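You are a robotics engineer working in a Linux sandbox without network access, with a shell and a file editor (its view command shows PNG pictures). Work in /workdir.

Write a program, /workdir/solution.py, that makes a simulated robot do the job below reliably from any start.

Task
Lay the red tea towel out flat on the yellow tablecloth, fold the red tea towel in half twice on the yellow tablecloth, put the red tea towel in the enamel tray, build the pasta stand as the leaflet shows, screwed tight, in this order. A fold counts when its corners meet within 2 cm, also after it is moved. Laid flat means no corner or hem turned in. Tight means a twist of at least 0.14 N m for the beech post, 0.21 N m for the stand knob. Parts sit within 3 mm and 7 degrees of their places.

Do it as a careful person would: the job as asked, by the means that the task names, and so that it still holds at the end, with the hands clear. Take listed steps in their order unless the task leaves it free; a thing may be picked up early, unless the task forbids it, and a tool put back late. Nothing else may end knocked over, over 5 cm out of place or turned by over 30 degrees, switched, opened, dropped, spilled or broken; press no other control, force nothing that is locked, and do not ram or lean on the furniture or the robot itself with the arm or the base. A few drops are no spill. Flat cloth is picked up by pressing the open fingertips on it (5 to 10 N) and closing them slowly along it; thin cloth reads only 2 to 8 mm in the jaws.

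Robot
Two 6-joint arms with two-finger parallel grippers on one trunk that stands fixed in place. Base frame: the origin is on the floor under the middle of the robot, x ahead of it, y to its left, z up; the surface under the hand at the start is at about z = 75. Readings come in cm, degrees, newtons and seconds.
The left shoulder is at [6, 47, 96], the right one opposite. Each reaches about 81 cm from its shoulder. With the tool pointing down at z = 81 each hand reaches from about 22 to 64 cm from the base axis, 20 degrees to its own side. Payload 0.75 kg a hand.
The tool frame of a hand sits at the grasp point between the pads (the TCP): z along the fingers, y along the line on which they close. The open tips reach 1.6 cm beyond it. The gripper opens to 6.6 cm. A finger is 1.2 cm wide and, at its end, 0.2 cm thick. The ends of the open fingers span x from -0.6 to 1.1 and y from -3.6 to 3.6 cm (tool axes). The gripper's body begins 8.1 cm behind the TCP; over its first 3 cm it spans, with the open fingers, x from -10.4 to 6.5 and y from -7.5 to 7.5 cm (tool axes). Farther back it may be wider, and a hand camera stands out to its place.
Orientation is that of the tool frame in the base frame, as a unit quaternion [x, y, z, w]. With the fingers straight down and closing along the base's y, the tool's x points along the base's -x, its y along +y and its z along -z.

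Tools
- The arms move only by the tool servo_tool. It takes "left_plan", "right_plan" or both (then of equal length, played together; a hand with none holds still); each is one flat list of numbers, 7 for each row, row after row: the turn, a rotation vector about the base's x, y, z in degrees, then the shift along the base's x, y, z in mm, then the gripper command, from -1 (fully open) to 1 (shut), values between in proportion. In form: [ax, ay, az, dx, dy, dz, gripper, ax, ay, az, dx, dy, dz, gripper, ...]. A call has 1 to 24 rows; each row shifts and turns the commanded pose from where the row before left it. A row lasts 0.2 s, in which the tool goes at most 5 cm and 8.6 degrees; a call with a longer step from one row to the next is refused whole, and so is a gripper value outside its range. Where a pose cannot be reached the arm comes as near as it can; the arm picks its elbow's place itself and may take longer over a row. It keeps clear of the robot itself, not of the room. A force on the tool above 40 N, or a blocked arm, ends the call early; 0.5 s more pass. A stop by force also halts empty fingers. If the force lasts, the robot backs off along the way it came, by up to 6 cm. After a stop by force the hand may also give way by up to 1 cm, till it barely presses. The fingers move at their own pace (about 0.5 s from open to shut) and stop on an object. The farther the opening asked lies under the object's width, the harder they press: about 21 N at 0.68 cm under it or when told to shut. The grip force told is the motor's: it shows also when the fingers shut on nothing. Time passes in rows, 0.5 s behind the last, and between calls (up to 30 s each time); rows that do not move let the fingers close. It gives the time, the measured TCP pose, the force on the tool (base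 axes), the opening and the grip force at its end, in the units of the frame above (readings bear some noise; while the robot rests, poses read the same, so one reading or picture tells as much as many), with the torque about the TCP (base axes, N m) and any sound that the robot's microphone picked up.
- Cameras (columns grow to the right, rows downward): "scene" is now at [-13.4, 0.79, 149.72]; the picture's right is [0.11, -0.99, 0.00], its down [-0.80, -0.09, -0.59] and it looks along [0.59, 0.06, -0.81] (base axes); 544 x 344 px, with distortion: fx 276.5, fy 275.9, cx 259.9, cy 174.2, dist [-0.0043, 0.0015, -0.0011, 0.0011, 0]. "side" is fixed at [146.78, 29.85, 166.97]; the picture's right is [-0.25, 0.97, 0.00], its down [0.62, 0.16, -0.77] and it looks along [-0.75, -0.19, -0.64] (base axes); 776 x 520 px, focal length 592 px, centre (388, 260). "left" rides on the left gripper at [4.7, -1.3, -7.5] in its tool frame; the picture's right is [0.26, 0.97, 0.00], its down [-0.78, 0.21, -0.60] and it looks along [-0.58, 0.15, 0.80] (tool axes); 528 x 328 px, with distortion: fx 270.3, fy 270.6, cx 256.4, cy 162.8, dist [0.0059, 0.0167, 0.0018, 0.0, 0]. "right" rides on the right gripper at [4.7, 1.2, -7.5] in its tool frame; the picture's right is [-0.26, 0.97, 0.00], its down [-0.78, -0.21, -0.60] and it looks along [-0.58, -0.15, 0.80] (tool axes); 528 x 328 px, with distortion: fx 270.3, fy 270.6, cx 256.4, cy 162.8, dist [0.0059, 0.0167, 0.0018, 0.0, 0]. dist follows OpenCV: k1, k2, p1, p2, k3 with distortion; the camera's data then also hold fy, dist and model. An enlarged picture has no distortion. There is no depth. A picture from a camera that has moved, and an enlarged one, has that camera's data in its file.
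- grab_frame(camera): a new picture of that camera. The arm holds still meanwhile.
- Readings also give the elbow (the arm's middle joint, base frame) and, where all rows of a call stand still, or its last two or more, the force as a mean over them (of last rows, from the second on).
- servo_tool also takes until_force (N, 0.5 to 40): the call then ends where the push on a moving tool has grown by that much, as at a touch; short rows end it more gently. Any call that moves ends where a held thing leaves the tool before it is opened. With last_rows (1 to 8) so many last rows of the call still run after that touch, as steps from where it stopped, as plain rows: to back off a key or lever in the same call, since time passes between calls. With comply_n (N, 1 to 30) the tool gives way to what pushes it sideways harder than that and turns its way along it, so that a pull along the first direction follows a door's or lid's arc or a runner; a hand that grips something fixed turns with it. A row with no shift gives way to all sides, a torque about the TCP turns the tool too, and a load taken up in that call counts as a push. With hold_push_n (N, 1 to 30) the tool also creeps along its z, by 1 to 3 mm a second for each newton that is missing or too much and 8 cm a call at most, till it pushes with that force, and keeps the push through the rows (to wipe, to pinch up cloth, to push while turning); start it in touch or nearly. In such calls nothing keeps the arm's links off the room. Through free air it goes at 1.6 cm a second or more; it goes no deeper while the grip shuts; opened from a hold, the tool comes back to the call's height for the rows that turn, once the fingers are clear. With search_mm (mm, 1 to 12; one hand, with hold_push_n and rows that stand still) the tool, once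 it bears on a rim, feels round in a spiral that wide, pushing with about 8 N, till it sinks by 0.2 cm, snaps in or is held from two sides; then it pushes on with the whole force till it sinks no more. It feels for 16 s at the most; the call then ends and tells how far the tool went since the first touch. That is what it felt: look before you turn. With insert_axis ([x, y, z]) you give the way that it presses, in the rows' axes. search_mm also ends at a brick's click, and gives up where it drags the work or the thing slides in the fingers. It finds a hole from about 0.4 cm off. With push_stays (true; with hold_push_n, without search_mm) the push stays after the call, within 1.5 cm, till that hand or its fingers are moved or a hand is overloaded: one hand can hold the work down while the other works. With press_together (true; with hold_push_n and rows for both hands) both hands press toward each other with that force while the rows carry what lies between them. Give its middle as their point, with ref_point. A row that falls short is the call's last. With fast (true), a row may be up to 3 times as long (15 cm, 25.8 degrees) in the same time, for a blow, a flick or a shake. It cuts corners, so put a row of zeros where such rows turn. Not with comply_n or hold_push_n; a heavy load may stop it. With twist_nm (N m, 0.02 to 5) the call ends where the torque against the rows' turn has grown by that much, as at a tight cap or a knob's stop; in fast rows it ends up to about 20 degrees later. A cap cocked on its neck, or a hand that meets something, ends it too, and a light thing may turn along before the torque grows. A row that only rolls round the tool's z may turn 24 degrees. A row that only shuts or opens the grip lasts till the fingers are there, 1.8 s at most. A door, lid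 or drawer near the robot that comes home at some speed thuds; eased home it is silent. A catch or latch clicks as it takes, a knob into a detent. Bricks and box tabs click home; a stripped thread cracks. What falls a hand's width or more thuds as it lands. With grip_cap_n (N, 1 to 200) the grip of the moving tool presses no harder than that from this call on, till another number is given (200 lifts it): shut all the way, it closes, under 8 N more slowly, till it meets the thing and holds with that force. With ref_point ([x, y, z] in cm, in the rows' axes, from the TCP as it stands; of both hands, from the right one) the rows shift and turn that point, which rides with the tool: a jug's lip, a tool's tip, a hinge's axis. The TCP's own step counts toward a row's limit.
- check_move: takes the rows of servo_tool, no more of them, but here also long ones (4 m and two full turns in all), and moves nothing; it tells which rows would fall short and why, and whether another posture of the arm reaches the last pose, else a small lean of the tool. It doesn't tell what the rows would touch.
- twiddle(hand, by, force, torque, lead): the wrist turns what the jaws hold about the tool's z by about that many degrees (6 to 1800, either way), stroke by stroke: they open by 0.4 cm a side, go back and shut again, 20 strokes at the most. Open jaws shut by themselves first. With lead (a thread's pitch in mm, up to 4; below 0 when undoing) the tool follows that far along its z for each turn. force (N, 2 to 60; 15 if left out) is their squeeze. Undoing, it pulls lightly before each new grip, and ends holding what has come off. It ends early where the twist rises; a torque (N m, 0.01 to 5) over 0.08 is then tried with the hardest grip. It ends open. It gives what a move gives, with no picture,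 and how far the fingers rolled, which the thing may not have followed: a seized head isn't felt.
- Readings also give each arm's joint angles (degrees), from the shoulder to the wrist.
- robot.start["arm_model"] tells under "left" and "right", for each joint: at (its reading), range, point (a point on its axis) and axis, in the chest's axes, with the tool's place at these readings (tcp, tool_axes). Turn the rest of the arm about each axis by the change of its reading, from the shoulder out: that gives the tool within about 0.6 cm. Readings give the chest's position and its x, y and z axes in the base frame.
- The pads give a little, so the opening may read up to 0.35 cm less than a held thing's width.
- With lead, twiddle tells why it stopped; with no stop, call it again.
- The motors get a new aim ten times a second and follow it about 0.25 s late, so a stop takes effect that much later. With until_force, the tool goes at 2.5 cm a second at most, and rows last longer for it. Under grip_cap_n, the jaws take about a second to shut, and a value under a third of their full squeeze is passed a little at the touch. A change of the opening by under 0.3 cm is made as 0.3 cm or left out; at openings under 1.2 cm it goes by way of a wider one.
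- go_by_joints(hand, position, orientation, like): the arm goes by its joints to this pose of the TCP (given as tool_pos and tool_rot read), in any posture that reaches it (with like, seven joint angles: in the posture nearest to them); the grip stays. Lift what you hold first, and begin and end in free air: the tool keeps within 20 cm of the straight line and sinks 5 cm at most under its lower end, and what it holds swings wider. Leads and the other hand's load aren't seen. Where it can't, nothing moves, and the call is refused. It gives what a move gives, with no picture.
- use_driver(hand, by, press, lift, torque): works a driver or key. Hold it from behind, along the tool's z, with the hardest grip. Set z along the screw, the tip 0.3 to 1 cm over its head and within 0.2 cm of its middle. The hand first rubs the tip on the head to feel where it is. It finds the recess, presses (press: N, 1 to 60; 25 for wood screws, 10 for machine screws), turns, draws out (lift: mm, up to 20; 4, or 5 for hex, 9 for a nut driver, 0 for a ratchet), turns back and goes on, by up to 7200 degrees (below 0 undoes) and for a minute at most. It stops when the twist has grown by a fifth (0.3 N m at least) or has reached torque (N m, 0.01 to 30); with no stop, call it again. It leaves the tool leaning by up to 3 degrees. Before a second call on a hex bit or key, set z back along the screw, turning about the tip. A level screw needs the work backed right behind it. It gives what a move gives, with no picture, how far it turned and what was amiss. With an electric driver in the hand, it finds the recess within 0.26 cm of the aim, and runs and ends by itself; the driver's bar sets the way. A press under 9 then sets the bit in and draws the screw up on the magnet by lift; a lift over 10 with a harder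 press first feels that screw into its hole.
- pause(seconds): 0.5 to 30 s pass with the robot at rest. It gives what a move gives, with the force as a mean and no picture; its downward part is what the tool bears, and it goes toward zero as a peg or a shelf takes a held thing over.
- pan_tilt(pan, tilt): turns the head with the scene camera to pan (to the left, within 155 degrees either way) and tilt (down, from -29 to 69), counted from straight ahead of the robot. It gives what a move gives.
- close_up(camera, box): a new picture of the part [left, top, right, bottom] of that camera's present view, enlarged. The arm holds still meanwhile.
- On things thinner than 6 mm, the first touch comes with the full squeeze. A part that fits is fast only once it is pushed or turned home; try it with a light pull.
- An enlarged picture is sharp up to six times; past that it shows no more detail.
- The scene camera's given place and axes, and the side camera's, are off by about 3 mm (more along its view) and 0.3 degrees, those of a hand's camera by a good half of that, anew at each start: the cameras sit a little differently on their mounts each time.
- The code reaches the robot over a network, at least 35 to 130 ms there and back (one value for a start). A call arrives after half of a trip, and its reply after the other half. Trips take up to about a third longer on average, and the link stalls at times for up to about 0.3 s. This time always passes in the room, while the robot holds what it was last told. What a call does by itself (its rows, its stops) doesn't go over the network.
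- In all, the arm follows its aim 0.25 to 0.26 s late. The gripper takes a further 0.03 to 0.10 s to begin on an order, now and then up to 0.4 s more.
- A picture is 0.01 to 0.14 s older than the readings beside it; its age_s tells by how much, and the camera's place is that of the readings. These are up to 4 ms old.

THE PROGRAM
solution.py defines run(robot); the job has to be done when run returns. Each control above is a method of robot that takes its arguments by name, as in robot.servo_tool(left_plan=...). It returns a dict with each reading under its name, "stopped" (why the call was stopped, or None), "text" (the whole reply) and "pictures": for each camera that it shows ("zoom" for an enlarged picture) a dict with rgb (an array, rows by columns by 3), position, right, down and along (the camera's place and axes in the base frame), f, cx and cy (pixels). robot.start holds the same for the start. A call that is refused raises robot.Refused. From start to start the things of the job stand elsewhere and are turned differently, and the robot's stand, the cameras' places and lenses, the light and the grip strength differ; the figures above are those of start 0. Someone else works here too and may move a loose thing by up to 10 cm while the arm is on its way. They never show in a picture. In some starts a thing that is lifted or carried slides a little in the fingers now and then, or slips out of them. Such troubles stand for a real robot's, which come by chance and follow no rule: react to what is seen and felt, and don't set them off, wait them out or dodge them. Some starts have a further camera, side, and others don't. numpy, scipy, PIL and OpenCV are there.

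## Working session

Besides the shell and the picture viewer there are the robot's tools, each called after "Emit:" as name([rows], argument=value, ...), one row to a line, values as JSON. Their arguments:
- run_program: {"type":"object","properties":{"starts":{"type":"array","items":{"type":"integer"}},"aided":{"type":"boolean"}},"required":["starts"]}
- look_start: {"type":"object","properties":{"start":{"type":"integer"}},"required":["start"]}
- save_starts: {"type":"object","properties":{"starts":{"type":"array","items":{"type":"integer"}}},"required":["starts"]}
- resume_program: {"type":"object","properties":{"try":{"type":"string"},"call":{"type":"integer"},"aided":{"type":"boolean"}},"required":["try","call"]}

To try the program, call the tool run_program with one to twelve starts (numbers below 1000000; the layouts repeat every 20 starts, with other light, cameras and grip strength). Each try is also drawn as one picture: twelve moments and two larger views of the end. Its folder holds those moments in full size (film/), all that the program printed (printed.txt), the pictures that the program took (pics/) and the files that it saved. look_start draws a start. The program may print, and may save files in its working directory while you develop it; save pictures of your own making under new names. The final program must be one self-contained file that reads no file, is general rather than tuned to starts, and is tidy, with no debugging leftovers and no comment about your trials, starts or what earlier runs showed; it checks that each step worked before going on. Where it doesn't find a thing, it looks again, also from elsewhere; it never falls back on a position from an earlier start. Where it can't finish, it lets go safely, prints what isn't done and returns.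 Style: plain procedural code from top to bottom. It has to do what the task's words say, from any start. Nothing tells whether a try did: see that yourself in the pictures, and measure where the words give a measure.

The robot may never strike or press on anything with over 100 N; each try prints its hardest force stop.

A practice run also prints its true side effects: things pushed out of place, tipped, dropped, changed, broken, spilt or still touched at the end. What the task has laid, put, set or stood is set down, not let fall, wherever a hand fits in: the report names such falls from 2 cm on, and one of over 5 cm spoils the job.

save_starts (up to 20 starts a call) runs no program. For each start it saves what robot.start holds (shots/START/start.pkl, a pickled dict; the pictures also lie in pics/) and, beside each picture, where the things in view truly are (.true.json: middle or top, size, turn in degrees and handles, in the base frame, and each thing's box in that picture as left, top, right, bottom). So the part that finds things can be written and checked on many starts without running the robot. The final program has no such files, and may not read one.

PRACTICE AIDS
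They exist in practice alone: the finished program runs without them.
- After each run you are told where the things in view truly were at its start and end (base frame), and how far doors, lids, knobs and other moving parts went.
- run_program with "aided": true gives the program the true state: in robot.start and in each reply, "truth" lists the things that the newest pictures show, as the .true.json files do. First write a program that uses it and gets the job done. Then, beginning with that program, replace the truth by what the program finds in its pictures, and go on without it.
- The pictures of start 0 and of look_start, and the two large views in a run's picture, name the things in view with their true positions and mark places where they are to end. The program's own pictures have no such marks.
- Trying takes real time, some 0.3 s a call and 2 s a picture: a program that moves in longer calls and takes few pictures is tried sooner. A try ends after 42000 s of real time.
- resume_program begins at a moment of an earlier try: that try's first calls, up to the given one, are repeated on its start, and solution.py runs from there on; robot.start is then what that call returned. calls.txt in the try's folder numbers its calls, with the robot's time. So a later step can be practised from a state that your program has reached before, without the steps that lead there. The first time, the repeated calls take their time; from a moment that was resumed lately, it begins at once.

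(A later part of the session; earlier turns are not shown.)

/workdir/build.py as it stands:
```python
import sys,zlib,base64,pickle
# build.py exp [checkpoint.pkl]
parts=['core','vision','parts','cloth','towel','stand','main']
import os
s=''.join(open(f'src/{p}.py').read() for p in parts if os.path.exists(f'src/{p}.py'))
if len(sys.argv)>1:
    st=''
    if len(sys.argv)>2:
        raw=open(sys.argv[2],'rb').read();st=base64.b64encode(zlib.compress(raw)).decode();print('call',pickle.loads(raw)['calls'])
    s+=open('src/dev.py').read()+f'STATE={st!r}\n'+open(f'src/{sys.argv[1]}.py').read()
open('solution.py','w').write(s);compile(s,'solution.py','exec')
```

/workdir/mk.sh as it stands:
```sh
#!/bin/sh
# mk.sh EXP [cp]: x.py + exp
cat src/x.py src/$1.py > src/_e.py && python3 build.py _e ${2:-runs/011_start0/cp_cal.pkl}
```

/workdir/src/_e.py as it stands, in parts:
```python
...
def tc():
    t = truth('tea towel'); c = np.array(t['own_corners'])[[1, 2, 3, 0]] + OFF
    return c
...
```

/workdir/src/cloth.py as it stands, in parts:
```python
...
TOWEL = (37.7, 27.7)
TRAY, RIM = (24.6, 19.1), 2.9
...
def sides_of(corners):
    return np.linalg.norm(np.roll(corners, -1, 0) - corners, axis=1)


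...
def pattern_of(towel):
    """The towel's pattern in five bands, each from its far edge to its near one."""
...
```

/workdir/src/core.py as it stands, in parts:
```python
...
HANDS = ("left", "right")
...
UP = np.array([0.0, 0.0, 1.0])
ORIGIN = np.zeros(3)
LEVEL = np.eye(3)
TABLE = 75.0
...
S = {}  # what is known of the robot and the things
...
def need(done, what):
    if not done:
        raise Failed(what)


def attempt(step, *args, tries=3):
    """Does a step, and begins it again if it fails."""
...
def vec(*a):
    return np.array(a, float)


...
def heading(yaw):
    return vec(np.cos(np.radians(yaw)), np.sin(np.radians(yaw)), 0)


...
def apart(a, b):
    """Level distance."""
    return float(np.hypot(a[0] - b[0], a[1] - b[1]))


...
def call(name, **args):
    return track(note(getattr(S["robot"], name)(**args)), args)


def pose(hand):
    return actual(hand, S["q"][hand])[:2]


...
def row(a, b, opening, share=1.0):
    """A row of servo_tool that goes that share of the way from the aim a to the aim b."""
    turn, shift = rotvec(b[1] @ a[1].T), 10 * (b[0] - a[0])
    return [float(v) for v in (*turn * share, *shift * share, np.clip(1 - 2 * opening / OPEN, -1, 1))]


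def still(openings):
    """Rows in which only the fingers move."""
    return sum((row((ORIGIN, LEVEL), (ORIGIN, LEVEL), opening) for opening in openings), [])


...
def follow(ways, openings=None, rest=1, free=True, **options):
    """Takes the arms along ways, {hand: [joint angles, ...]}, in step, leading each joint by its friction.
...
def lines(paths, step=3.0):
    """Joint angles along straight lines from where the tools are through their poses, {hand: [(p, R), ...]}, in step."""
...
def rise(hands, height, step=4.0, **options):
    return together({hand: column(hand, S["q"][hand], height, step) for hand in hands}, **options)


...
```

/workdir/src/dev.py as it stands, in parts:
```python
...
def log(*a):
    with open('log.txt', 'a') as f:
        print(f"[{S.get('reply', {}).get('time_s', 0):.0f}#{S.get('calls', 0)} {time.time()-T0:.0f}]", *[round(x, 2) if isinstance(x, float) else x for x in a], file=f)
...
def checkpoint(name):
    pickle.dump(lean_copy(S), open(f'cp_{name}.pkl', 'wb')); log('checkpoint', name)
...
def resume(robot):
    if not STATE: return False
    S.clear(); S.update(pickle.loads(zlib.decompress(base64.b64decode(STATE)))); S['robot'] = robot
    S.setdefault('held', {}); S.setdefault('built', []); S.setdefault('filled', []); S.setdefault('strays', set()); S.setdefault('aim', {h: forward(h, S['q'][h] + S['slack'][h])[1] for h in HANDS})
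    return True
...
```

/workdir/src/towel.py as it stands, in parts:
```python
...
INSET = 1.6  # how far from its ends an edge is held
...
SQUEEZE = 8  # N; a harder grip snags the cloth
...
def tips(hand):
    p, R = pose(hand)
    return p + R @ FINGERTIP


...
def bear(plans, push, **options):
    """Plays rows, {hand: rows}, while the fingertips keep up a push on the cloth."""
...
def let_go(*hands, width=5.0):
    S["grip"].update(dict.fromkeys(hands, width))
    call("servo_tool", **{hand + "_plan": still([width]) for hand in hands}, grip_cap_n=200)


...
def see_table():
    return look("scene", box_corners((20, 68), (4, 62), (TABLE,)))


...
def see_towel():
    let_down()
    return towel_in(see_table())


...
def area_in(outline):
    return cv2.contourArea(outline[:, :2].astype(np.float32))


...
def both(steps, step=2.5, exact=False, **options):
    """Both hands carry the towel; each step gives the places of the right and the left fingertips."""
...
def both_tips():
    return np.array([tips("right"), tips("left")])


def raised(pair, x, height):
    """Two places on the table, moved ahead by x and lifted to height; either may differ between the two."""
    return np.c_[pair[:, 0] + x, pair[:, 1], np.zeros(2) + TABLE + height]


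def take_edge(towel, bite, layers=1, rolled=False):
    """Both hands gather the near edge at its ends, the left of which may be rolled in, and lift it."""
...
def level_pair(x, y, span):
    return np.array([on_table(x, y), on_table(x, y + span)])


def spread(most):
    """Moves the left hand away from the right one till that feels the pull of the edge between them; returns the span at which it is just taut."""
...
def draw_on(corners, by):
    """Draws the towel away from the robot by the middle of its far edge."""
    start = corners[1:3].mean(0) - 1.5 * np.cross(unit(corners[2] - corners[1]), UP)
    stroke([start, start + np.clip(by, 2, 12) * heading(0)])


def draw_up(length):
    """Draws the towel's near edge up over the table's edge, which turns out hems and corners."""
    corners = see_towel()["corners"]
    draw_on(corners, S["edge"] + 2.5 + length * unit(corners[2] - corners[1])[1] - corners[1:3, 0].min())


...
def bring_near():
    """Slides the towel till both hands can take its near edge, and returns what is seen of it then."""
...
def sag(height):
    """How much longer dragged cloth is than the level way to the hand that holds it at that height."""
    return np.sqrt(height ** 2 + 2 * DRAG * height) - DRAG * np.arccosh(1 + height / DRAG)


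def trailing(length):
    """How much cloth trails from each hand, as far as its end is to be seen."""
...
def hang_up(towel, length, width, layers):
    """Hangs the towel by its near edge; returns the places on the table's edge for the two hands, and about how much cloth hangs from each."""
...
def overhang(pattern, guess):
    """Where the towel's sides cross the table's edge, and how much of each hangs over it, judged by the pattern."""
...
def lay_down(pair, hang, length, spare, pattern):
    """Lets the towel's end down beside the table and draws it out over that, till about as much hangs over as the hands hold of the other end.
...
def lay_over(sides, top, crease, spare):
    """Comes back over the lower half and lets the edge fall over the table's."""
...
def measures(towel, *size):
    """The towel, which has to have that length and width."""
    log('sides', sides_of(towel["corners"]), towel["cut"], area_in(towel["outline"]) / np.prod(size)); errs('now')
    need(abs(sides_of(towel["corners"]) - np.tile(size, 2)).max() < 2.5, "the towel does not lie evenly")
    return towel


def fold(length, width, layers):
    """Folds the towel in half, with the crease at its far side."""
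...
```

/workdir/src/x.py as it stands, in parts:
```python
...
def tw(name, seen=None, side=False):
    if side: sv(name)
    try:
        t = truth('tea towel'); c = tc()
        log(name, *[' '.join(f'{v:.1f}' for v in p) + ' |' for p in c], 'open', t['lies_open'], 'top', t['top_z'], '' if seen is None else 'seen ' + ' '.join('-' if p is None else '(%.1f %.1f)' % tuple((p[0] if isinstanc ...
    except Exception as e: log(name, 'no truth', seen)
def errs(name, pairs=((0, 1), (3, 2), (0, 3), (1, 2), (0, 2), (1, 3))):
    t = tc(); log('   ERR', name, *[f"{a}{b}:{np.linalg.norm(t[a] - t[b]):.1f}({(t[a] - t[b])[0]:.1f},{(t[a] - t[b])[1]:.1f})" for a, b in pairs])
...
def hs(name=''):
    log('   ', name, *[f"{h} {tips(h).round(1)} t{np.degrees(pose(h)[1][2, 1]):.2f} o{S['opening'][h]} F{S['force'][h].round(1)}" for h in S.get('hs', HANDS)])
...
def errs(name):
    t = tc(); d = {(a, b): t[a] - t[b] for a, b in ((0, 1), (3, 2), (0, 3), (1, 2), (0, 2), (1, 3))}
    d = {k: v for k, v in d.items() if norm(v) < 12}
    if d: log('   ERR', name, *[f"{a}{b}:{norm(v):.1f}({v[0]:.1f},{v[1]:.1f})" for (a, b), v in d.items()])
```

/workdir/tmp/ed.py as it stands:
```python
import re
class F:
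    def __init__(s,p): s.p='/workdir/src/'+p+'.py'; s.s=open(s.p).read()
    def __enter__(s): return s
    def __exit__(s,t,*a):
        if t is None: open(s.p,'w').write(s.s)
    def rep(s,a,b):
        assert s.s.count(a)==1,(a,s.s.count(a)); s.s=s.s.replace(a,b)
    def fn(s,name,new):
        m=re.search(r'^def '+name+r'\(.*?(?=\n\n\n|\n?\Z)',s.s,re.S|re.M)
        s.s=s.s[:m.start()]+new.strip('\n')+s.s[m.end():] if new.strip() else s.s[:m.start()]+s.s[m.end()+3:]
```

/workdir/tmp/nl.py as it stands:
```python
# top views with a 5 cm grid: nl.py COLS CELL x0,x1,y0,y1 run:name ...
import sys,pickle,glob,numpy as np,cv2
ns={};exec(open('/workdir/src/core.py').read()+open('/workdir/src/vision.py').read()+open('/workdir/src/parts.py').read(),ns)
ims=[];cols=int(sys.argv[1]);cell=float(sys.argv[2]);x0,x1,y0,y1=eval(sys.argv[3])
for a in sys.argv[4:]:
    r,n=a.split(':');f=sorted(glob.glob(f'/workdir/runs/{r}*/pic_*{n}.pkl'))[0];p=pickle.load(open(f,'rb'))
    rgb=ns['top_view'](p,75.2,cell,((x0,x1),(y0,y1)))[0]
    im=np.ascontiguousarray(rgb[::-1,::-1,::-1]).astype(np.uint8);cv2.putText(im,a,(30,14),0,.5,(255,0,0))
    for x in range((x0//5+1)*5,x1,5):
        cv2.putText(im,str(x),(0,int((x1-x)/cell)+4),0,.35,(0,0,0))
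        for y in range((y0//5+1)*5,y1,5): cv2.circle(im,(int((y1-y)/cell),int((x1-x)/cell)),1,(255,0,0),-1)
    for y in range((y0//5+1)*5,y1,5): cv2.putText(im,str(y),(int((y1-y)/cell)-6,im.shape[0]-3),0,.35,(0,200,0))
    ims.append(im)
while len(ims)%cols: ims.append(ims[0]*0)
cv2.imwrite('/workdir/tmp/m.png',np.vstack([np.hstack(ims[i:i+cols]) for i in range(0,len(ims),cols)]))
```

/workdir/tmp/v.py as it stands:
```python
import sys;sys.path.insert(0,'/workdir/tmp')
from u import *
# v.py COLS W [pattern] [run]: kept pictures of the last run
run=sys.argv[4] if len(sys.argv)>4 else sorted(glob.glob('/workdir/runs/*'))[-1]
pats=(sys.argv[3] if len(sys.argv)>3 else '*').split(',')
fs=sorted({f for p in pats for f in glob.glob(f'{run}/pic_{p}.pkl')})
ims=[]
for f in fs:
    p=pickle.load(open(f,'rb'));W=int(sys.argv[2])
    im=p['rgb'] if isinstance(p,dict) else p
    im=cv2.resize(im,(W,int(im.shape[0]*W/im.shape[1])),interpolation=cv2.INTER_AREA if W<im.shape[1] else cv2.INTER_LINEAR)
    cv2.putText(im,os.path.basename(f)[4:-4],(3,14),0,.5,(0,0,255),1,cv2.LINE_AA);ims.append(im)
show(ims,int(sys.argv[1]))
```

```bash
cd /workdir; grep bear runs/078*/log.txt; python3 tmp/v.py 3 520 '*right'
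```

```text
[235#133 11]     bear left [29.3 16.7 74.9] t-0.91 o6.36 F[-1.   1.4  9.1]
[236#134 15]     bear left [29.2 16.7 74.9] t-0.86 o6.42 F[-0.8  1.8 13. ]
[237#135 17]     bear left [29.1 16.7 75. ] t-0.63 o6.42 F[0.1 1.6 6.7]
[239#137 22]     bear left [29.4 16.8 75. ] t-0.44 o5.25 F[-4.5  2.7 10. ]
[240#139 26]     bear left [29.8 16.8 75. ] t-0.40 o4.2 F[-6.3  5.  11.6]
[241#141 29]     bear left [30.2 16.8 75. ] t-0.33 o3.27 F[-5.7  2.5  8.3]
[242#143 33]     bear left [30.7 16.8 75. ] t-0.31 o2.22 F[-5.7  4.7 10.8]
[243#145 36]     bear left [31.  16.8 75. ] t-0.20 o1.53 F[-4.4  0.7  8.6]
[244#147 41]     bear left [31.2 16.8 75. ] t-0.10 o1.11 F[-4.5  3.   8.1]
[245#149 45]     bear left [31.5 16.9 75. ] t0.05 o0.33 F[-4.8  3.6  9.6]
```

View /workdir/tmp/m.png

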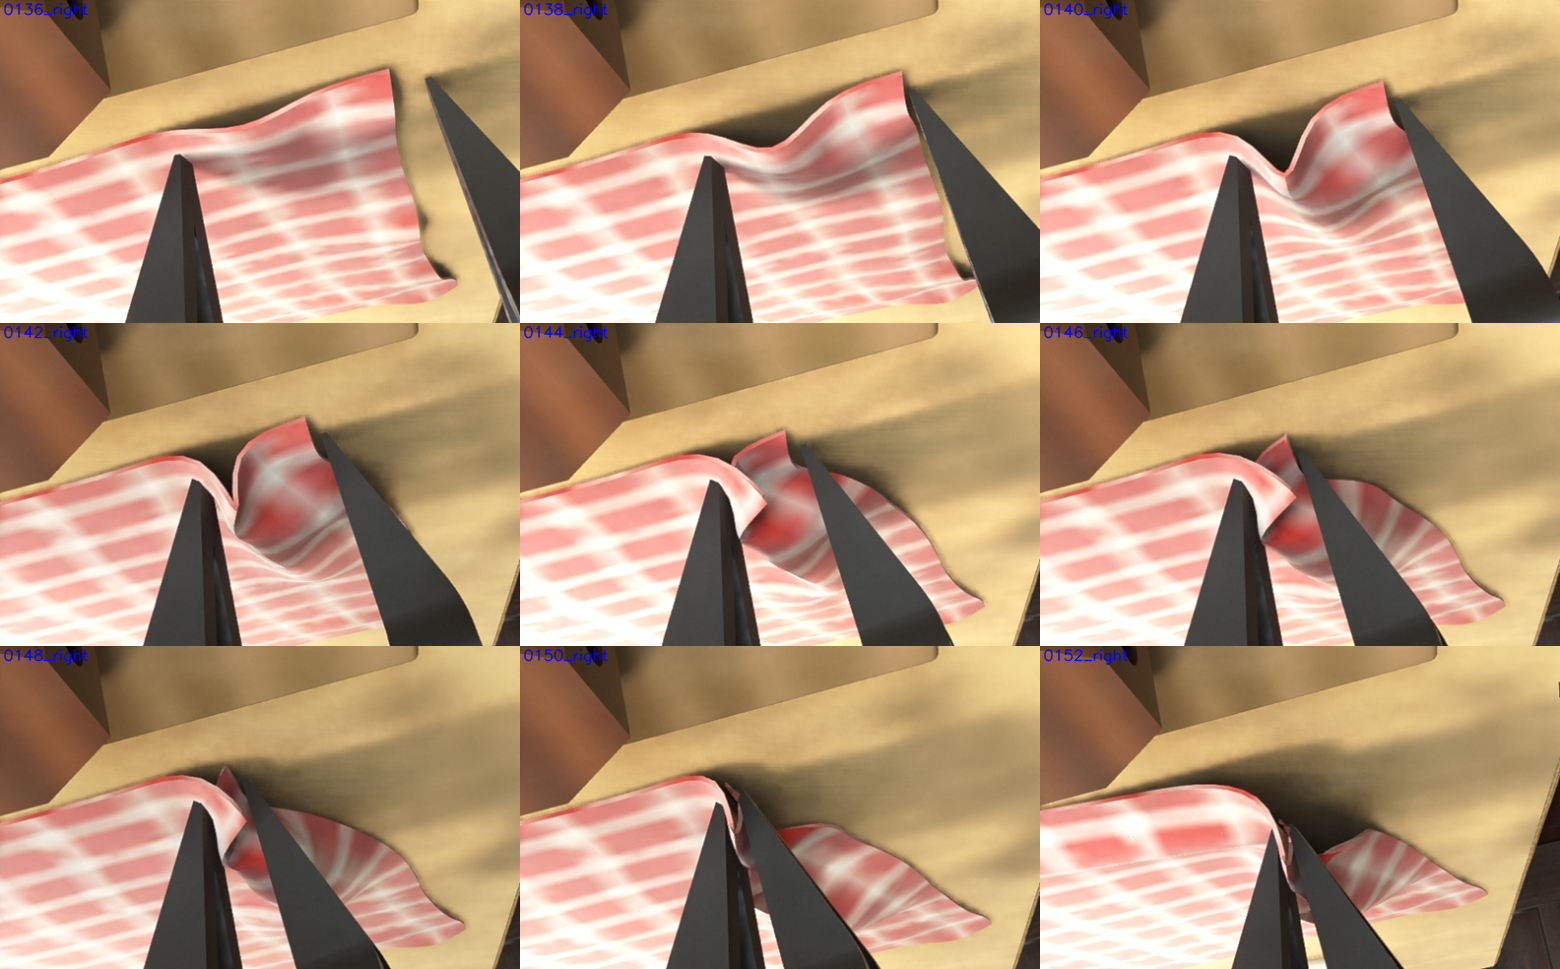

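```bash
cd /workdir && python3 tmp/nl.py 3 0.08 17,50,8,48 076_start2:0173_scene 076_start2:0177_scene 076_start3:0159_scene 076_start3:0147_scene 076_start3:0227_scene 076_start3:0231_scene
```

```text
(no output)
```

View /workdir/tmp/m.png

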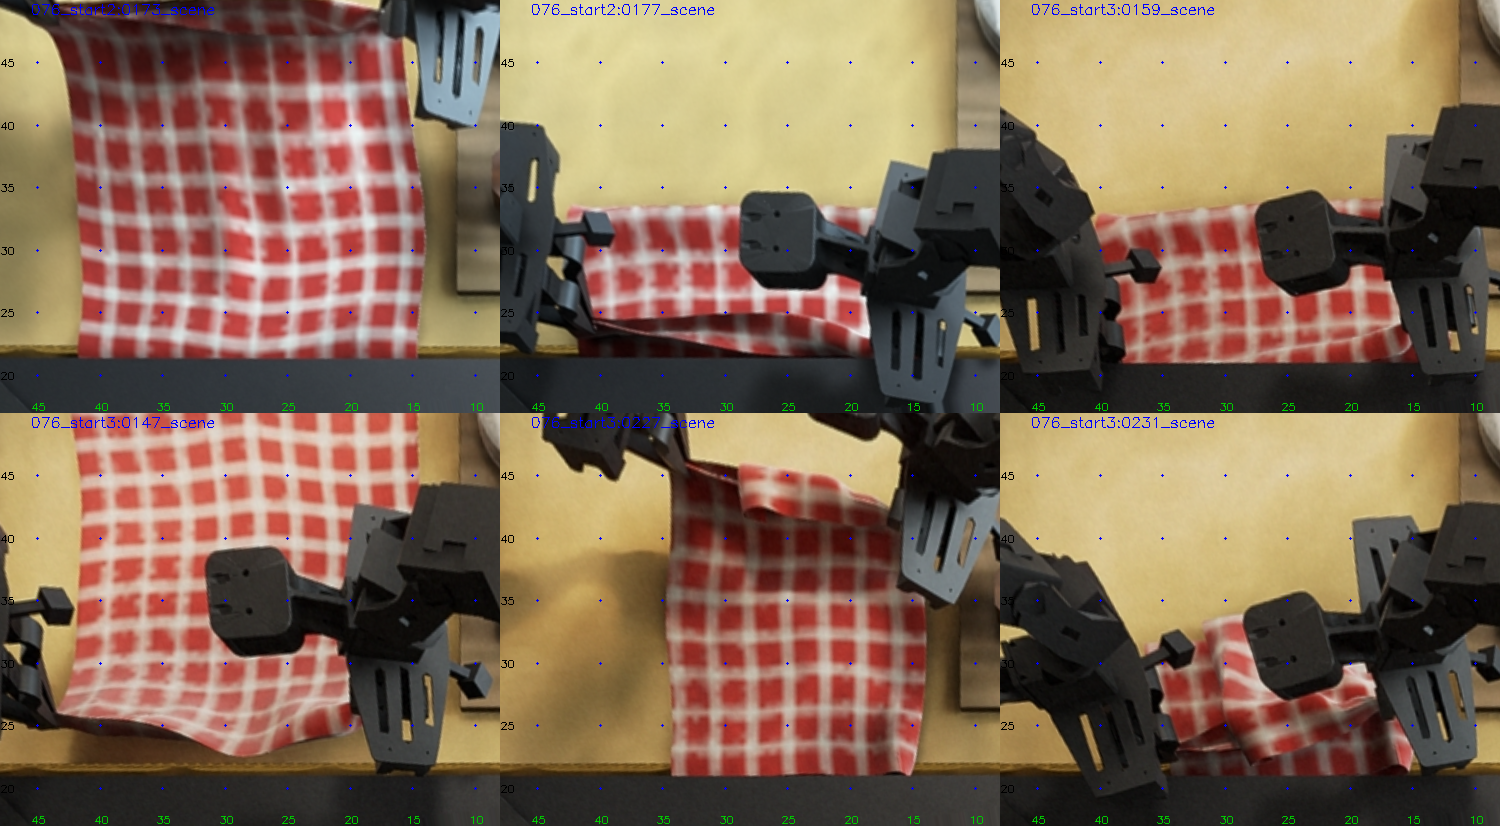

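```bash
cd /workdir && grep -n "TOWEL" src/{cloth,towel,stand}.py | cut -c1-170; python3 - <<'E'
import sys;sys.path.append('tmp')
from ed import F
with F('cloth') as f:
    f.rep("TOWEL = (37.7, 27.7)","TOWEL = (38.0, 28.0)")
with F('towel') as f:
    f.rep('short.max() < 1.6 and area_in(towel["outline"]) > 0.94','short.max() < 2 and area_in(towel["outline"]) > 0.92')
    f.rep("SPARE = {1: 1.35, 2: -0.4}  # the slack left in the upper half of a fold of one and of two layers\n","WOUND = vec(1.3, 0.2)  # how much drawn cloth winds round the leaning fingers of the right and the left hand\n")
    f.rep("spread(TOWEL[1] - 3.2)","spread(TOWEL[1] - 3.5)")
    f.rep("TOWEL[1] + 11 + TRAY","TOWEL[1] + 10.7 + TRAY")
    f.rep("length - 4.3 - hang) < 3.5, hang, length - 4.3) - 0.4","length - 4.8 - hang) < 3.5, hang, length - 4.8) - 0.2")
    f.fn('hang_up','''def hang_up(towel, length, width, layers):
    """Hangs the towel by its near edge; returns the places on the table's edge for the two hands, and about how much cloth hangs from each."""
    take_edge(towel, BITE[layers], layers)
    hang = trailing(length)
    span = max(sides_of(towel["corners"])[3], width - 0.5) - 2 * INSET - 0.8
    pair = level_pair(-0.5, 3.2 + INSET, span - 1.5 * (layers == 1))
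    both([raised(pair, 6, 0.45 * hang), raised(pair, 6, 0.75 * hang), raised(pair, 3, hang + 3)], 3)
    if layers == 1:
        pair = level_pair(-0.5, 3.2 + INSET, spread(span + 2))
    hs('hang'); tw('hang', None, 0)
    return pair, hang
''')
    f.fn('lay_down','''def lay_down(pair, hang, length, layers, pattern):
    """Lets the towel's end down beside the table and draws it out over that, till about as much hangs over as the hands hold of the other end.

    Returns how much of each side hangs over, and how much hangs from each hand.
    """
    dip, first, seen = np.max(length - hang) + 5.5, hang, []
    both([raised(pair, -2.1, hang + 2.5), raised(pair, -2.1, hang - dip)], 1.5, True)
    height = np.clip(0.45 * (hang.mean() - dip) - 2.3, 3.5, 10)
    run = hang - dip + 2.5 - sag(height) - WOUND
    both([raised(pair, share * run, np.maximum(np.sqrt(1 - share ** 2) * (hang - dip - 1), height)) for share in (0.25, 0.5, 0.75, 0.9, 1)], 1.5, True)
    while True:
        drawn = both_tips()[:, 0] - pair[:, 0] + sag(both_tips()[:, 2] - TABLE) + WOUND
        sides, over = overhang(pattern, hang - drawn)
        seen.append(over + drawn)
        hang = 0.3 * first + 0.7 * np.mean(seen, 0)
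        pull = over - np.minimum(np.max(length - hang) + 0.8 - 0.8 * layers, length - hang + 1.6)
        hs('drawn'); tw('drawn'); log('over', over, 'hang', seen[-1], 'sides', sides[:, 1])
        if len(seen) > 3 or pull.max() < 0.7:
            need(over.min() > 0 and pull.max() < 2, "the towel trails askew")
            return over, hang
        both([both_tips() + np.outer(np.clip(pull, 0, 5), heading(0))], 1.0, True)
''')
    f.fn('lay_over','''def lay_over(over, hang, length, pattern):
    """Comes back over the lower half and lets the edge fall over the table's."""
    top = hang - length / 2
    both([raised(both_tips(), S["edge"] + length / 2 - over + 0.3 * top - both_tips()[:, 0], 0.85 * top)], 1.5, rest=2)
    sides, over = overhang(pattern, over + 0.3)
    hs('upright'); tw('upright'); log('OVER', over, 'sides', sides[:, 1], 'hang', hang)
    inset = max(INSET - 1, (apart(*sides) - apart(*both_tips())) / 2)
    way = [(back * top, height * top) for back, height in ((0.1, 0.93), (0.5, 0.72), (0.75, 0.42))] + [(top - 1.2, 2.6), (top + PULL, 2.2)]
    both([raised(sides + np.outer((inset, -inset), heading(90)), np.maximum(length / 2 - over - back, -2.3), height) for back, height in way], 1.5, True)
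    hs('over'); see_table(); tw('over')
    let_go(*HANDS, width=3)
    rise(HANDS, TABLE + 10, rest=0)
''')
    f.fn('fold','''def fold(length, width, layers):
    """Folds the towel in half, with the crease at its far side."""
    towel = measures(bring_near(), length, width)
    pattern = pattern_of(towel)
    lengths = np.clip(vec(len(pattern[0]), len(pattern[4])) / 10, length, length + 2)
    lay_over(*lay_down(*hang_up(towel, length, width, layers), lengths, layers, pattern), lengths, pattern)
''')
    f.rep("(x, beside.max(), TABLE)])","(x, beside.max() + 0.4, TABLE)])")
    f.rep("SQUEEZE = 8 ","BITE = {1: 5.5, 2: 5.9}\nPULL = 0.5\nSQUEEZE = 8 ")
    f.fn('close_along','''def close_along(drifts, push, gentle):
    """Shuts the pressed fingers slowly, those of the gentle hands with less force; each hand goes along by its drift for each cm that they shut."""
    for _ in range(3):
        start = max(S["opening"][hand] for hand in drifts)
        openings = [start, *np.arange(start - 0.55, 1.2, -0.55), 0]
        plans = {hand: [row((ORIGIN, LEVEL), ((a - max(b, 0.6)) * drift, LEVEL), max(b, 1.25 * (hand in gentle))) for a, b in zip(openings, openings[1:])]
                 for hand, drift in drifts.items()}
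        if bear({hand: sum(rows, []) + [0.0] * 6 + rows[-1][6:] for hand, rows in plans.items()}, push):
            break
    if gentle:
        bear({hand: still([0] * 3) for hand in gentle}, 1.5, grip_cap_n=SQUEEZE)
    S["grip"].update(dict.fromkeys(drifts, 0))
''')
E
cat >> src/x.py <<'E'
def close2(drifts, push, gentle):
    for _ in range(3):
        openings = np.linspace(max(S["opening"][hand] for hand in drifts), 1.9, 9)
        if bear({hand: sum((row((ORIGIN, LEVEL), ((a - b) * drift, LEVEL), b) for a, b in zip(openings, openings[1:])), []) for hand, drift in drifts.items()}, push):
            break
    follow(lines({hand: [(pose(hand)[0] + 0.3 * UP, pose(hand)[1])] for hand in drifts}), rest=0)
    S["grip"].update(dict.fromkeys(drifts, 0))
    call("servo_tool", **{hand + "_plan": still([0]) for hand in drifts})
    hs('shut')
E
cat > src/e32.py <<'E'

close_along = close2
def unjam(h): pass
def run(robot):
    resume(robot)
    fold(*TOWEL, 1); draw_up(19); see_towel(); errs('end'); checkpoint('fold1')
E
./mk.sh e32 runs/076_start3/cp_flat.pkl; cat > fl.sh <<'E'
#!/bin/sh
# fold log
for r in runs/$1*; do echo $r; grep -v "exact\|bear\|vacated\|bands\|checkpoint\|stroked\|spread\|upright left\|drawn left\|taken left\| tray \| rim\|pattern${2:+\\|$2}" $r/log.txt | sed -e 's/ F\[[^]]*\]//g' -e 's/ 75\.[0-4] |/|/g' -e 's/ | */|/g' -e 's/  */ /g' -e 's/ *open [0-9.]* top [0-9.]*//' -e 's/^\[[0-9]*\(#[0-9]*\) [0-9]*\]/\1/' -e 's/ t-\?[0-9.]* o/ o/g' | cut -c1-150; cat $r/printed.txt | tail -3; done
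E
chmod +x fl.sh; python3 tmp/d3.py | tail -8
```

```text
src/cloth.py:6:TOWEL = (37.7, 27.7)
src/towel.py:261:    short = np.tile(TOWEL, 2) - sides_of(towel["corners"])
src/towel.py:262:    log('flat?', short, towel["cut"], area_in(towel["outline"]) / np.prod(TOWEL))
src/towel.py:263:    return towel["cut"] < 0.9 and short.max() < 1.6 and area_in(towel["outline"]) > 0.94 * np.prod(TOWEL)
src/towel.py:326:    pair[1] = pair[0] + vec(-1, spread(TOWEL[1] - 3.2), 0)
src/towel.py:332:    attempt(draw_up, TOWEL[0])
src/towel.py:469:    corners = measures(see_towel(), TOWEL[0] / 2, TOWEL[1])["corners"]
src/towel.py:475:    corners = measures(see_towel(), TOWEL[1] / 2, TOWEL[0] / 2)["corners"]
src/towel.py:496:    attempt(fold, *TOWEL, 1)
src/towel.py:497:    attempt(draw_up, TOWEL[0] / 2)
src/towel.py:500:    attempt(fold, TOWEL[1], TOWEL[0] / 2, 2)
src/towel.py:501:    attempt(draw_up, TOWEL[1] / 2)
src/towel.py:511:    attempt(move_tray, (on_table(24, TOWEL[1] + 11 + TRAY[1] / 2), 0))
call 127
see bring_near [34. 20. 42. 32. 31. 40. 25. 30.]
see bring_near [42. 19. 55. 15. 68. 26. 55. 28.]
see bring_near [42. 19. 55. 15. 68. 26. 55. 28.]
see bring_near [26.  14.5 45.  14.  68.  26.  45.  28. ]Traceback (most recent call last):
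  File "/workdir/tmp/d3.py", line 23, in <module>
    ns['run'](R)
    ~~~~~~~~~^^^
  File "s", line 2446, in run
  File "s", line 1633, in fold
  File "s", line 1627, in measures
  File "s", line 31, in need
Failed: the towel does not lie evenly
```

```bash
cd /workdir && ./mk.sh t1 && python3 tmp/d3.py | grep -v "^see\|let down"; ./mk.sh e32 runs/076_start3/cp_flat.pkl
```

```text
call 52
Trying again: the towel does not lie flat.
Trying again: the towel does not lie evenly.
The folded towel is in the tray and the pasta stand is built.
call 127
```

Emit:
resume_program(try="076_start3", call=127, aided=true)

```text
start 3: the program ran to its end; ended at 305 s after 52 calls; force stops 0; side effects: towel tray was pushed out of place; picture: runs/079_start3/film.png
truly, at the start (base frame, cm): red tea towel middle [46.3, 26.5, 75.9], its own corners [[29.9, 33.9, 75.1], [28.1, 20.8, 75.1], [63.4, 20.1, 75.1], [61.7, 34.9, 75.1]], 51% lying open; yellow tablecloth top [58.6, 16.1, 75.0], turned -90.0 degrees; towel tray top [41.3, 52.3, 75.4], turned -93.0 degrees; marble foot middle [50.1, 3.1, 77.6], turned -90.0 degrees; walnut hub middle [34.6, 5.1, 77.0], turned -90.0 degrees; brass washer middle [49.1, -12.9, 76.9], turned -90.0 degrees; drying rod middle [36.1, -2.4, 77.1], turned -90.0 degrees; drying rod middle [36.1, -6.2, 77.1], turned -90.0 degrees; drying rod middle [36.1, -10.0, 77.1], turned -90.0 degrees; drying rod middle [36.1, -13.8, 77.1], turned -90.0 degrees; drying rod middle [36.1, -17.6, 77.1], turned -90.0 degrees; drying rod middle [36.1, -21.4, 77.1], turned -90.0 degrees; drying rod middle [36.1, -25.2, 77.1], turned -90.0 degrees; drying rod middle [36.1, -29.0, 77.1], turned -90.0 degrees; beech post middle [55.6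, -17.8, 77.7], turned 0.0 degrees; stand knob middle [49.1, -20.9, 77.4], turned -90.0 degrees
truly, at the end (base frame, cm): red tea towel middle [34.5, 27.5, 75.3], its own corners [[23.9, 40.9, 75.1], [32.5, 15.4, 75.3], [25.7, 14.1, 75.1], [25.2, 41.1, 75.1]], 51% lying open; yellow tablecloth top [58.6, 16.1, 75.0], turned -90.0 degrees; towel tray top [46.1, 59.1, 75.4], turned -91.0 degrees; marble foot middle [50.1, 3.1, 77.6], turned -90.0 degrees; walnut hub middle [34.6, 5.1, 77.0], turned -90.0 degrees; brass washer middle [49.1, -12.9, 76.9], turned -90.0 degrees; drying rod middle [36.1, -2.4, 77.1], turned -90.0 degrees; drying rod middle [36.1, -6.2, 77.1], turned -90.0 degrees; drying rod middle [36.1, -10.0, 77.1], turned -90.0 degrees; drying rod middle [36.1, -13.8, 77.1], turned -90.0 degrees; drying rod middle [36.1, -17.6, 77.1], turned -90.0 degrees; drying rod middle [36.1, -21.4, 77.1], turned -90.0 degrees; drying rod middle [36.1, -25.2, 77.1], turned -90.0 degrees; drying rod middle [36.1, -29.0, 77.1], turned -90.0 degrees; beech post middle [55.6, -17.8, 77.7], turned 0.0 degrees; stand knob middle [49.1, -20.9, 77.4], turned -90.0 degrees
```

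```bash
cd /workdir; ./fl.sh 079
```

```text
runs/079_start3
#128 seen 27.5 15.2| 65.4 17.1| 63.3 45.0| 25.6 42.8| seen (27.1 15.0) (64.0 16.8) (61.4 44.7) (25.1 42.2)
#137 seen 25.2 14.2| 63.3 15.3| 61.9 43.2| 24.3 42.1| seen (24.8 13.7) (61.9 15.1) (60.1 42.9) (23.7 41.7)
#137 sides [37.18 27.88 36.4 28.05] 0.49 0.93
#145 shut left [28.4 40.3 75.5] o0.21 right [29.3 16.6 75.4] o0.24
#145 pinched left [28.4 40.3 75.5] o0.21 right [29.3 16.6 75.4] o0.24
#149 taken 23.4 16.1 79.0|55.1 14.1| 55.7 42.0| 22.3 42.9 80.7| 
#149 hang [32.93 33.77]
#154 hang left [ 24.3 42.6 111.8] o0.21 right [ 24.4 17.5 110.8] o0.21
#154 hang 25.6 17.8 108.6|27.0 15.4 78.5|25.7 42.0 77.0|24.9 44.9 111.2| 
#159 drawn 43.3 16.1 80.8|21.4 12.3 67.9|21.2 39.9 65.4|44.7 43.5 82.5| 
#159 over [7.6 9.2] hang [32.06 34.72] sides [12.8 40. ]
#161 drawn 45.0 16.4 80.3|20.8 14.4 69.9|21.8 42.1 69.3|48.9 43.4 82.3| 
#161 over [5.4 5.6] hang [31.49 35.07] sides [14.2 41.8]
#163 upright 40.7 16.4 83.9|20.8 14.4 69.9|22.1 42.1 69.3|40.6 43.5 88.2| 
#163 OVER [5.5 5.6] sides [14.2 41.8] hang [32.06 34.5 ]
#166 over left [21. 40.4 79.4] o0.21 right [22. 15.3 77.7] o0.21
#167 over 24.1 15.2 75.9|21.1 14.6 69.6|22.0 42.1 69.3|21.1 42.9 79.2| 
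#171 seen 23.1 15.8 75.6|21.5 14.4 69.4|21.9 42.2 69.2|22.2 41.6 68.1| seen (20.9 14.6) (34.2 13.9) (33.3 42.3) (21.0 41.3)
#179 seen 32.9 15.7| 26.1 14.3| 25.6 41.4| 24.3 41.1| seen (24.9 14.2) (44.6 13.2) (43.5 41.8) (24.7 41.1)
#179 ERR end 01:6.9(6.8,1.3) 32:1.3(-1.3,-0.2)
```

```bash
cd /workdir && cat > src/e32.py <<'E'

INSET = 0.7
def run(robot):
    resume(robot)
    fold(*TOWEL, 1); draw_up(19); see_towel(); errs('end'); checkpoint('fold1')
E
./mk.sh e32 runs/076_start3/cp_flat.pkl
```

```text
call 127
```

Emit:
resume_program(try="076_start3", call=127, aided=true)

```text
start 3: the program crashed; ended at 266 s after 28 calls; force stops 0; side effects: towel tray was pushed out of place; pasta towel is still touched; picture: runs/080_start3/film.png
truly, at the start (base frame, cm): red tea towel middle [46.3, 26.5, 75.9], its own corners [[29.9, 33.9, 75.1], [28.1, 20.8, 75.1], [63.4, 20.1, 75.1], [61.7, 34.9, 75.1]], 51% lying open; yellow tablecloth top [58.6, 16.1, 75.0], turned -90.0 degrees; towel tray top [41.3, 52.3, 75.4], turned -93.0 degrees; marble foot middle [50.1, 3.1, 77.6], turned -90.0 degrees; walnut hub middle [34.6, 5.1, 77.0], turned -90.0 degrees; brass washer middle [49.1, -12.9, 76.9], turned -90.0 degrees; drying rod middle [36.1, -2.4, 77.1], turned -90.0 degrees; drying rod middle [36.1, -6.2, 77.1], turned -90.0 degrees; drying rod middle [36.1, -10.0, 77.1], turned -90.0 degrees; drying rod middle [36.1, -13.8, 77.1], turned -90.0 degrees; drying rod middle [36.1, -17.6, 77.1], turned -90.0 degrees; drying rod middle [36.1, -21.4, 77.1], turned -90.0 degrees; drying rod middle [36.1, -25.2, 77.1], turned -90.0 degrees; drying rod middle [36.1, -29.0, 77.1], turned -90.0 degrees; beech post middle [55.6, -17.8, 77.7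], turned 0.0 degrees; stand knob middle [49.1, -20.9, 77.4], turned -90.0 degrees
truly, at the end (base frame, cm): red tea towel middle [23.4, 41.7, 90.4], its own corners [[24.5, 46.2, 111.1], [23.7, 43.5, 89.5], [20.1, 45.6, 69.2], [28.8, 45.3, 77.2]], 12% lying open; yellow tablecloth top [58.6, 16.1, 75.0], turned -90.0 degrees; towel tray top [46.1, 59.1, 75.4], turned -91.0 degrees; marble foot middle [50.1, 3.1, 77.6], turned -90.0 degrees; walnut hub middle [34.6, 5.1, 77.0], turned -90.0 degrees; brass washer middle [49.1, -12.9, 76.9], turned -90.0 degrees; drying rod middle [36.1, -2.4, 77.1], turned -90.0 degrees; drying rod middle [36.1, -6.2, 77.1], turned -90.0 degrees; drying rod middle [36.1, -10.0, 77.1], turned -90.0 degrees; drying rod middle [36.1, -13.8, 77.1], turned -90.0 degrees; drying rod middle [36.1, -17.6, 77.1], turned -90.0 degrees; drying rod middle [36.1, -21.4, 77.1], turned -90.0 degrees; drying rod middle [36.1, -25.2, 77.1], turned -90.0 degrees; drying rod middle [36.1, -29.0, 77.1], turned -90.0 degrees; beech post middle [55.6, -17.8, 77.7], turned 0.0 degrees; stand knob middle [49.1, -20.9, 77.4], turned -90.0 degrees
Traceback (most recent call last):
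  File "solution.py", line 2445, in run
    fold(*TOWEL, 1); draw_up(19); see_towel(); errs('end'); checkpoint('fold1')
    ~~~~^^^^^^^^^^^
  File "solution.py", line 1636, in fold
    lay_over(*lay_down(*hang_up(towel, length, width, layers), lengths, layers, pattern), lengths, pattern)
                        ~~~~~~~^^^^^^^^^^^^^^^^^^^^^^^^^^^^^^
  File "solution.py", line 1572, in hang_up
    pair = level_pair(-0.5, 3.2 + INSET, spread(span + 2))
                                         ~~~~~~^^^^^^^^^^
  File "solution.py", line 1415, in spread
    need(not shift("left", 1.0 * way)["stopped"] and min(S["opening"].values()) > 0.08, "the towel slipped from a hand")
    ~~~~^^^^^^^^^^^^^^^^^^^^^^^^^^^^^^^^^^^^^^^^^^^^^^^^^^^^^^^^^^^^^^^^^^^^^^^^^^^^^^^^^^^^^^^^^^^^^^^^^^^^^^^^^^^^^^^^
  File "solution.py", line 31, in need
    raise Failed(what)
<run_path>.Failed: the towel slipped from a hand
```

```bash
cd /workdir; ./fl.sh 080; grep bear runs/080*/log.txt | cut -c1-150
```

```text
runs/080_start3
#128 seen 27.5 15.2| 65.4 17.1| 63.3 45.0| 25.6 42.8| seen (27.1 15.0) (64.0 16.8) (61.4 44.7) (25.1 42.2)
#137 seen 25.3 14.2| 63.3 15.3| 61.9 43.4| 24.3 42.1| seen (24.8 13.9) (62.0 15.2) (60.0 43.0) (23.7 41.7)
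#137 sides [37.22 27.82 36.39 27.82] 0.34 0.94
#145 pinched left [28.5 41.2 75. ] o0.21 right [29.3 15.9 75.2] o0.3
#148 taken 24.4 17.6 79.0|55.5 14.2| 55.5 42.1| 22.6 42.5 81.3| 
#148 hang [33.08 33.62]
#155 stopped: servo_tool stopped in row 2 (right hand): the held thing left the tool; the commanded pose is now the measured one
  File "solution.py", line 31, in need
    raise Failed(what)
<run_path>.Failed: the towel slipped from a hand
[231#132 7]     bear left [29. 17. 75.] t0.19 o0.0 F[ 0.4 -0.2  3. ] right [ 26.3 -12.3  92.4] t-0.35 o5.01 F[ 2.9  5.6 -0.4]
[245#141 25]     bear left [26.1 41.  75. ] t-0.61 o6.45 F[ 1.3 -0.9  2.9] right [27.2 15.1 75.2] t-0.81 o6.42 F[-2.5 -5.8  4. ]
[246#142 29]     bear left [26.2 41.  74.9] t-1.01 o6.39 F[-2.9  0.7 15. ] right [27.3 15.2 75.2] t-0.94 o6.42 F[-3.1 -8.4  8.1]
[247#143 32]     bear left [26.1 41.  74.9] t-0.37 o6.48 F[-0.5 -0.2  9.9] right [27.3 15.3 75.2] t-0.66 o6.42 F[-3.  -8.6  8.6]
[250#144 40]     bear left [28.4 41.2 75. ] t0.34 o0.75 F[-5.5  0.7 10.1] right [29.3 15.9 75.2] t-0.10 o0.3 F[ -6.8 -10.2   8.6]
[252#145 44]     bear left [28.5 41.2 75. ] t0.40 o0.21 F[-3.3  0.   7.2] right [29.3 15.9 75.2] t-0.09 o0.3 F[-6.6 -9.4  9. ]
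```

```bash
cd /workdir && cat > src/e33.py <<'E'

def trial(bite, inset, two):
    global INSET, close_along
    INSET = 1.6; close_along = close1
    attempt(lay_flat); t = bring_near(); c0 = tc(); off = (t['corners'].mean(0) - c0.mean(0)) * vec(1, 1, 0)
    INSET = inset; close_along = close2 if two else close1
    take_edge(t, bite); h = trailing(38); c = tc() + off
    log('RES', bite, inset, two, *[f"{hand[0]} o{S['opening'][hand]} j{S['jam'][hand]} {(c[k] - tips(hand)).round(1)}" for hand, k in (('right', 0), ('left', 3))], h.round(1))
    pair = level_pair(-2.5, 2.4 + inset, 27.3 - 2 * inset)
    both([raised(pair, 0, 4)]); let_go(*HANDS); rise(HANDS, 85, rest=0)
    corners = see_towel()["corners"]
    draw_on(corners, S["edge"] + 1.5 + 38 - corners[1:3, 0].min())
close1 = close_along
_unjam = unjam
def unjam(h): S['jam'] = dict(S['opening']); _unjam(h)
def run(robot):
    resume(robot)
    for a in ((4.7, 1.6, 0), (4.7, 2.6, 0), (5.5, 2.6, 0), (4.2, 1.6, 0), (6.4, 1.6, 0), (4.7, 1.6, 1), (4.2, 2.6, 0), (5.5, 3.6, 0), (4.7, 0.8, 0), (3.3, 1.6, 0)):
        try: trial(*a)
        except Failed as e: log('RES', a, e)
E
./mk.sh e33 runs/076_start3/cp_flat.pkl
```

```text
call 127
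```

Emit:
resume_program(try="076_start3", call=127, aided=true)

```text
start 3: the program ran to its end; ended at 3289 s after 1465 calls; force stops 0; side effects: pasta towel on the floor; towel tray was pushed out of place; picture: runs/081_start3/film.png
truly, at the start (base frame, cm): red tea towel middle [46.3, 26.5, 75.9], its own corners [[29.9, 33.9, 75.1], [28.1, 20.8, 75.1], [63.4, 20.1, 75.1], [61.7, 34.9, 75.1]], 51% lying open; yellow tablecloth top [58.6, 16.1, 75.0], turned -90.0 degrees; towel tray top [41.3, 52.3, 75.4], turned -93.0 degrees; marble foot middle [50.1, 3.1, 77.6], turned -90.0 degrees; walnut hub middle [34.6, 5.1, 77.0], turned -90.0 degrees; brass washer middle [49.1, -12.9, 76.9], turned -90.0 degrees; drying rod middle [36.1, -2.4, 77.1], turned -90.0 degrees; drying rod middle [36.1, -6.2, 77.1], turned -90.0 degrees; drying rod middle [36.1, -10.0, 77.1], turned -90.0 degrees; drying rod middle [36.1, -13.8, 77.1], turned -90.0 degrees; drying rod middle [36.1, -17.6, 77.1], turned -90.0 degrees; drying rod middle [36.1, -21.4, 77.1], turned -90.0 degrees; drying rod middle [36.1, -25.2, 77.1], turned -90.0 degrees; drying rod middle [36.1, -29.0, 77.1], turned -90.0 degrees; beech post middle [55.6, -17.8, 77.7], turned 0.0 degrees; stand knob middle [49.1, -20.9, 77.4], turned -90.0 degrees
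truly, at the end (base frame, cm): red tea towel middle [17.1, 20.3, 2.3], its own corners [[4.8, 30.1, 0.9], [6.6, 27.3, 0.4], [21.6, 7.5, 4.7], [28.0, 17.8, 1.8]], 28% lying open; yellow tablecloth top [58.6, 16.1, 75.0], turned -90.0 degrees; towel tray top [46.1, 59.1, 75.4], turned -91.0 degrees; marble foot middle [50.1, 3.1, 77.6], turned -90.0 degrees; walnut hub middle [34.6, 5.1, 77.0], turned -90.0 degrees; brass washer middle [49.1, -12.9, 76.9], turned -90.0 degrees; drying rod middle [36.1, -2.5, 77.1], turned -90.0 degrees; drying rod middle [36.1, -6.3, 77.1], turned -90.0 degrees; drying rod middle [36.1, -10.1, 77.1], turned -90.0 degrees; drying rod middle [36.1, -13.9, 77.1], turned -90.0 degrees; drying rod middle [36.1, -17.7, 77.1], turned -90.0 degrees; drying rod middle [36.1, -21.5, 77.1], turned -90.0 degrees; drying rod middle [36.1, -25.3, 77.1], turned -90.0 degrees; drying rod middle [36.1, -29.1, 77.1], turned -90.0 degrees; beech post middle [55.6, -17.8, 77.7], turned 0.0 degrees; stand knob middle [49.1, -20.9, 77.4], turned -90.0 degrees
Trying again: the towel does not lie flat.
Trying again: the towel does not lie flat.
Trying again: the towel does not lie flat.
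Trying again: the towel does not lie flat.
Trying again: no corner of the towel came free.
Trying again: no corner of the towel came free.
Trying again: no corner of the towel came free.
Trying again: the towel does not lie flat.
Trying again: the towel does not lie flat.
Trying again: the towel does not lie flat.
Trying again: a hand did not get hold of the towel.
Trying again: an arm was stopped on its way.
Trying again: the towel slipped from the hand.
Trying again: a hand did not get hold of the towel.
Trying again: the towel slipped from the hand.
Trying again: the towel is not to be seen.
Trying again: the towel is not to be seen.
Trying again: the towel is not to be seen.
```

```bash
cd /workdir; grep "RES\|AGAIN\|flat?" runs/081*/log.txt | cut -c1-150
```

```text
[224#128 1] flat? [ 0.98 -0.04  1.69  0.74] 0.39 0.93
[254#148 49] RES 4.7 1.6 0 r o0.27 j0.27 [-0.  -1.2 -0. ] l o0.27 j0.27 [-0.6  1.7  0.2] [32.8 33.2]
[276#161 79] flat? [ 1.58 -0.05  1.46  0.51] 1.0 0.92
[328#192 176] flat? [1.58 0.2  1.31 0.9 ] 0.86 0.92
[328#192 176] AGAIN the towel does not lie flat
[328#193 176] flat? [1.58 0.33 1.35 0.87] 0.86 0.92
[514#272 637] AGAIN the towel does not lie flat
[754#382 1116] RES (4.7, 2.6, 0) no corner of the towel came free
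[759#385 1124] flat? [ 4.53 21.    4.84 16.9 ] 4.97 0.32
[847#436 1293] flat? [-1.85  9.96  3.27 11.54] 1.53 0.62
[847#436 1293] AGAIN the towel does not lie flat
[847#437 1293] flat? [-1.93  9.19  3.99 11.1 ] 9.0 0.61
[902#468 1401] flat? [ 1.32  8.57  1.95 10.28] 9.0 0.64
[902#468 1401] AGAIN the towel does not lie flat
[902#469 1401] flat? [ 1.46  8.56  1.98 10.29] 9.0 0.64
[955#498 1505] flat? [ 1.99  8.04 11.21  7.84] 9.0 0.58
[955#498 1505] RES (5.5, 2.6, 0) the towel does not lie flat
[955#499 1505] flat? [2.23 8.77 9.91 7.8 ] 0.73 0.58
[1198#608 2008] AGAIN no corner of the towel came free
[1443#723 2533] AGAIN no corner of the towel came free
[1637#812 3041] RES (4.2, 1.6, 0) a hand did not get hold of the towel
[1891#929 3605] AGAIN no corner of the towel came free
[2086#1019 4120] flat? [ 0.55 17.91  2.65  8.04] 5.01 0.53
[2086#1019 4120] AGAIN the towel does not lie flat
[2086#1020 4120] flat? [ 0.59 17.84  2.73  8.07] 5.06 0.53
[2140#1051 4224] flat? [1.76 5.7  1.37 7.93] 1.58 0.73
[2140#1051 4224] RES (6.4, 1.6, 0) the towel does not lie flat
[2140#1052 4225] flat? [1.77 5.72 1.39 7.93] 1.6 0.73
[2192#1081 4347] flat? [4.07 5.16 1.85 7.31] 9.0 0.74
[2192#1081 4347] AGAIN the towel does not lie flat
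[2192#1082 4348] flat? [4.13 5.16 1.87 7.34] 9.0 0.74
[2244#1111 4446] flat? [2.05 5.28 1.78 6.59] 1.34 0.75
[2244#1111 4446] AGAIN the towel does not lie flat
[2244#1112 4446] flat? [2.06 5.29 1.81 6.59] 1.34 0.75
[2297#1135 4550] RES (4.7, 1.6, 1) the towel slipped from the hand
[2519#1236 5037] AGAIN a hand did not get hold of the towel
[2521#1237 5041] AGAIN an arm was stopped on its way
[2686#1312 5427] RES (4.2, 2.6, 0) the towel does not lie flat
[2869#1398 5804] AGAIN the towel slipped from the hand
[2923#1421 5951] AGAIN a hand did not get hold of the towel
[3088#1497 6426] RES (5.5, 3.6, 0) a hand did not get hold of the towel
[3284#1586 6846] AGAIN the towel slipped from the hand
[3289#1588 6857] AGAIN the towel is not to be seen
[3289#1589 6858] RES (4.7, 0.8, 0) the towel is not to be seen
[3289#1590 6858] AGAIN the towel is not to be seen
[3289#1591 6859] AGAIN the towel is not to be seen
[3289#1592 6860] RES (3.3, 1.6, 0) the towel is not to be seen
```

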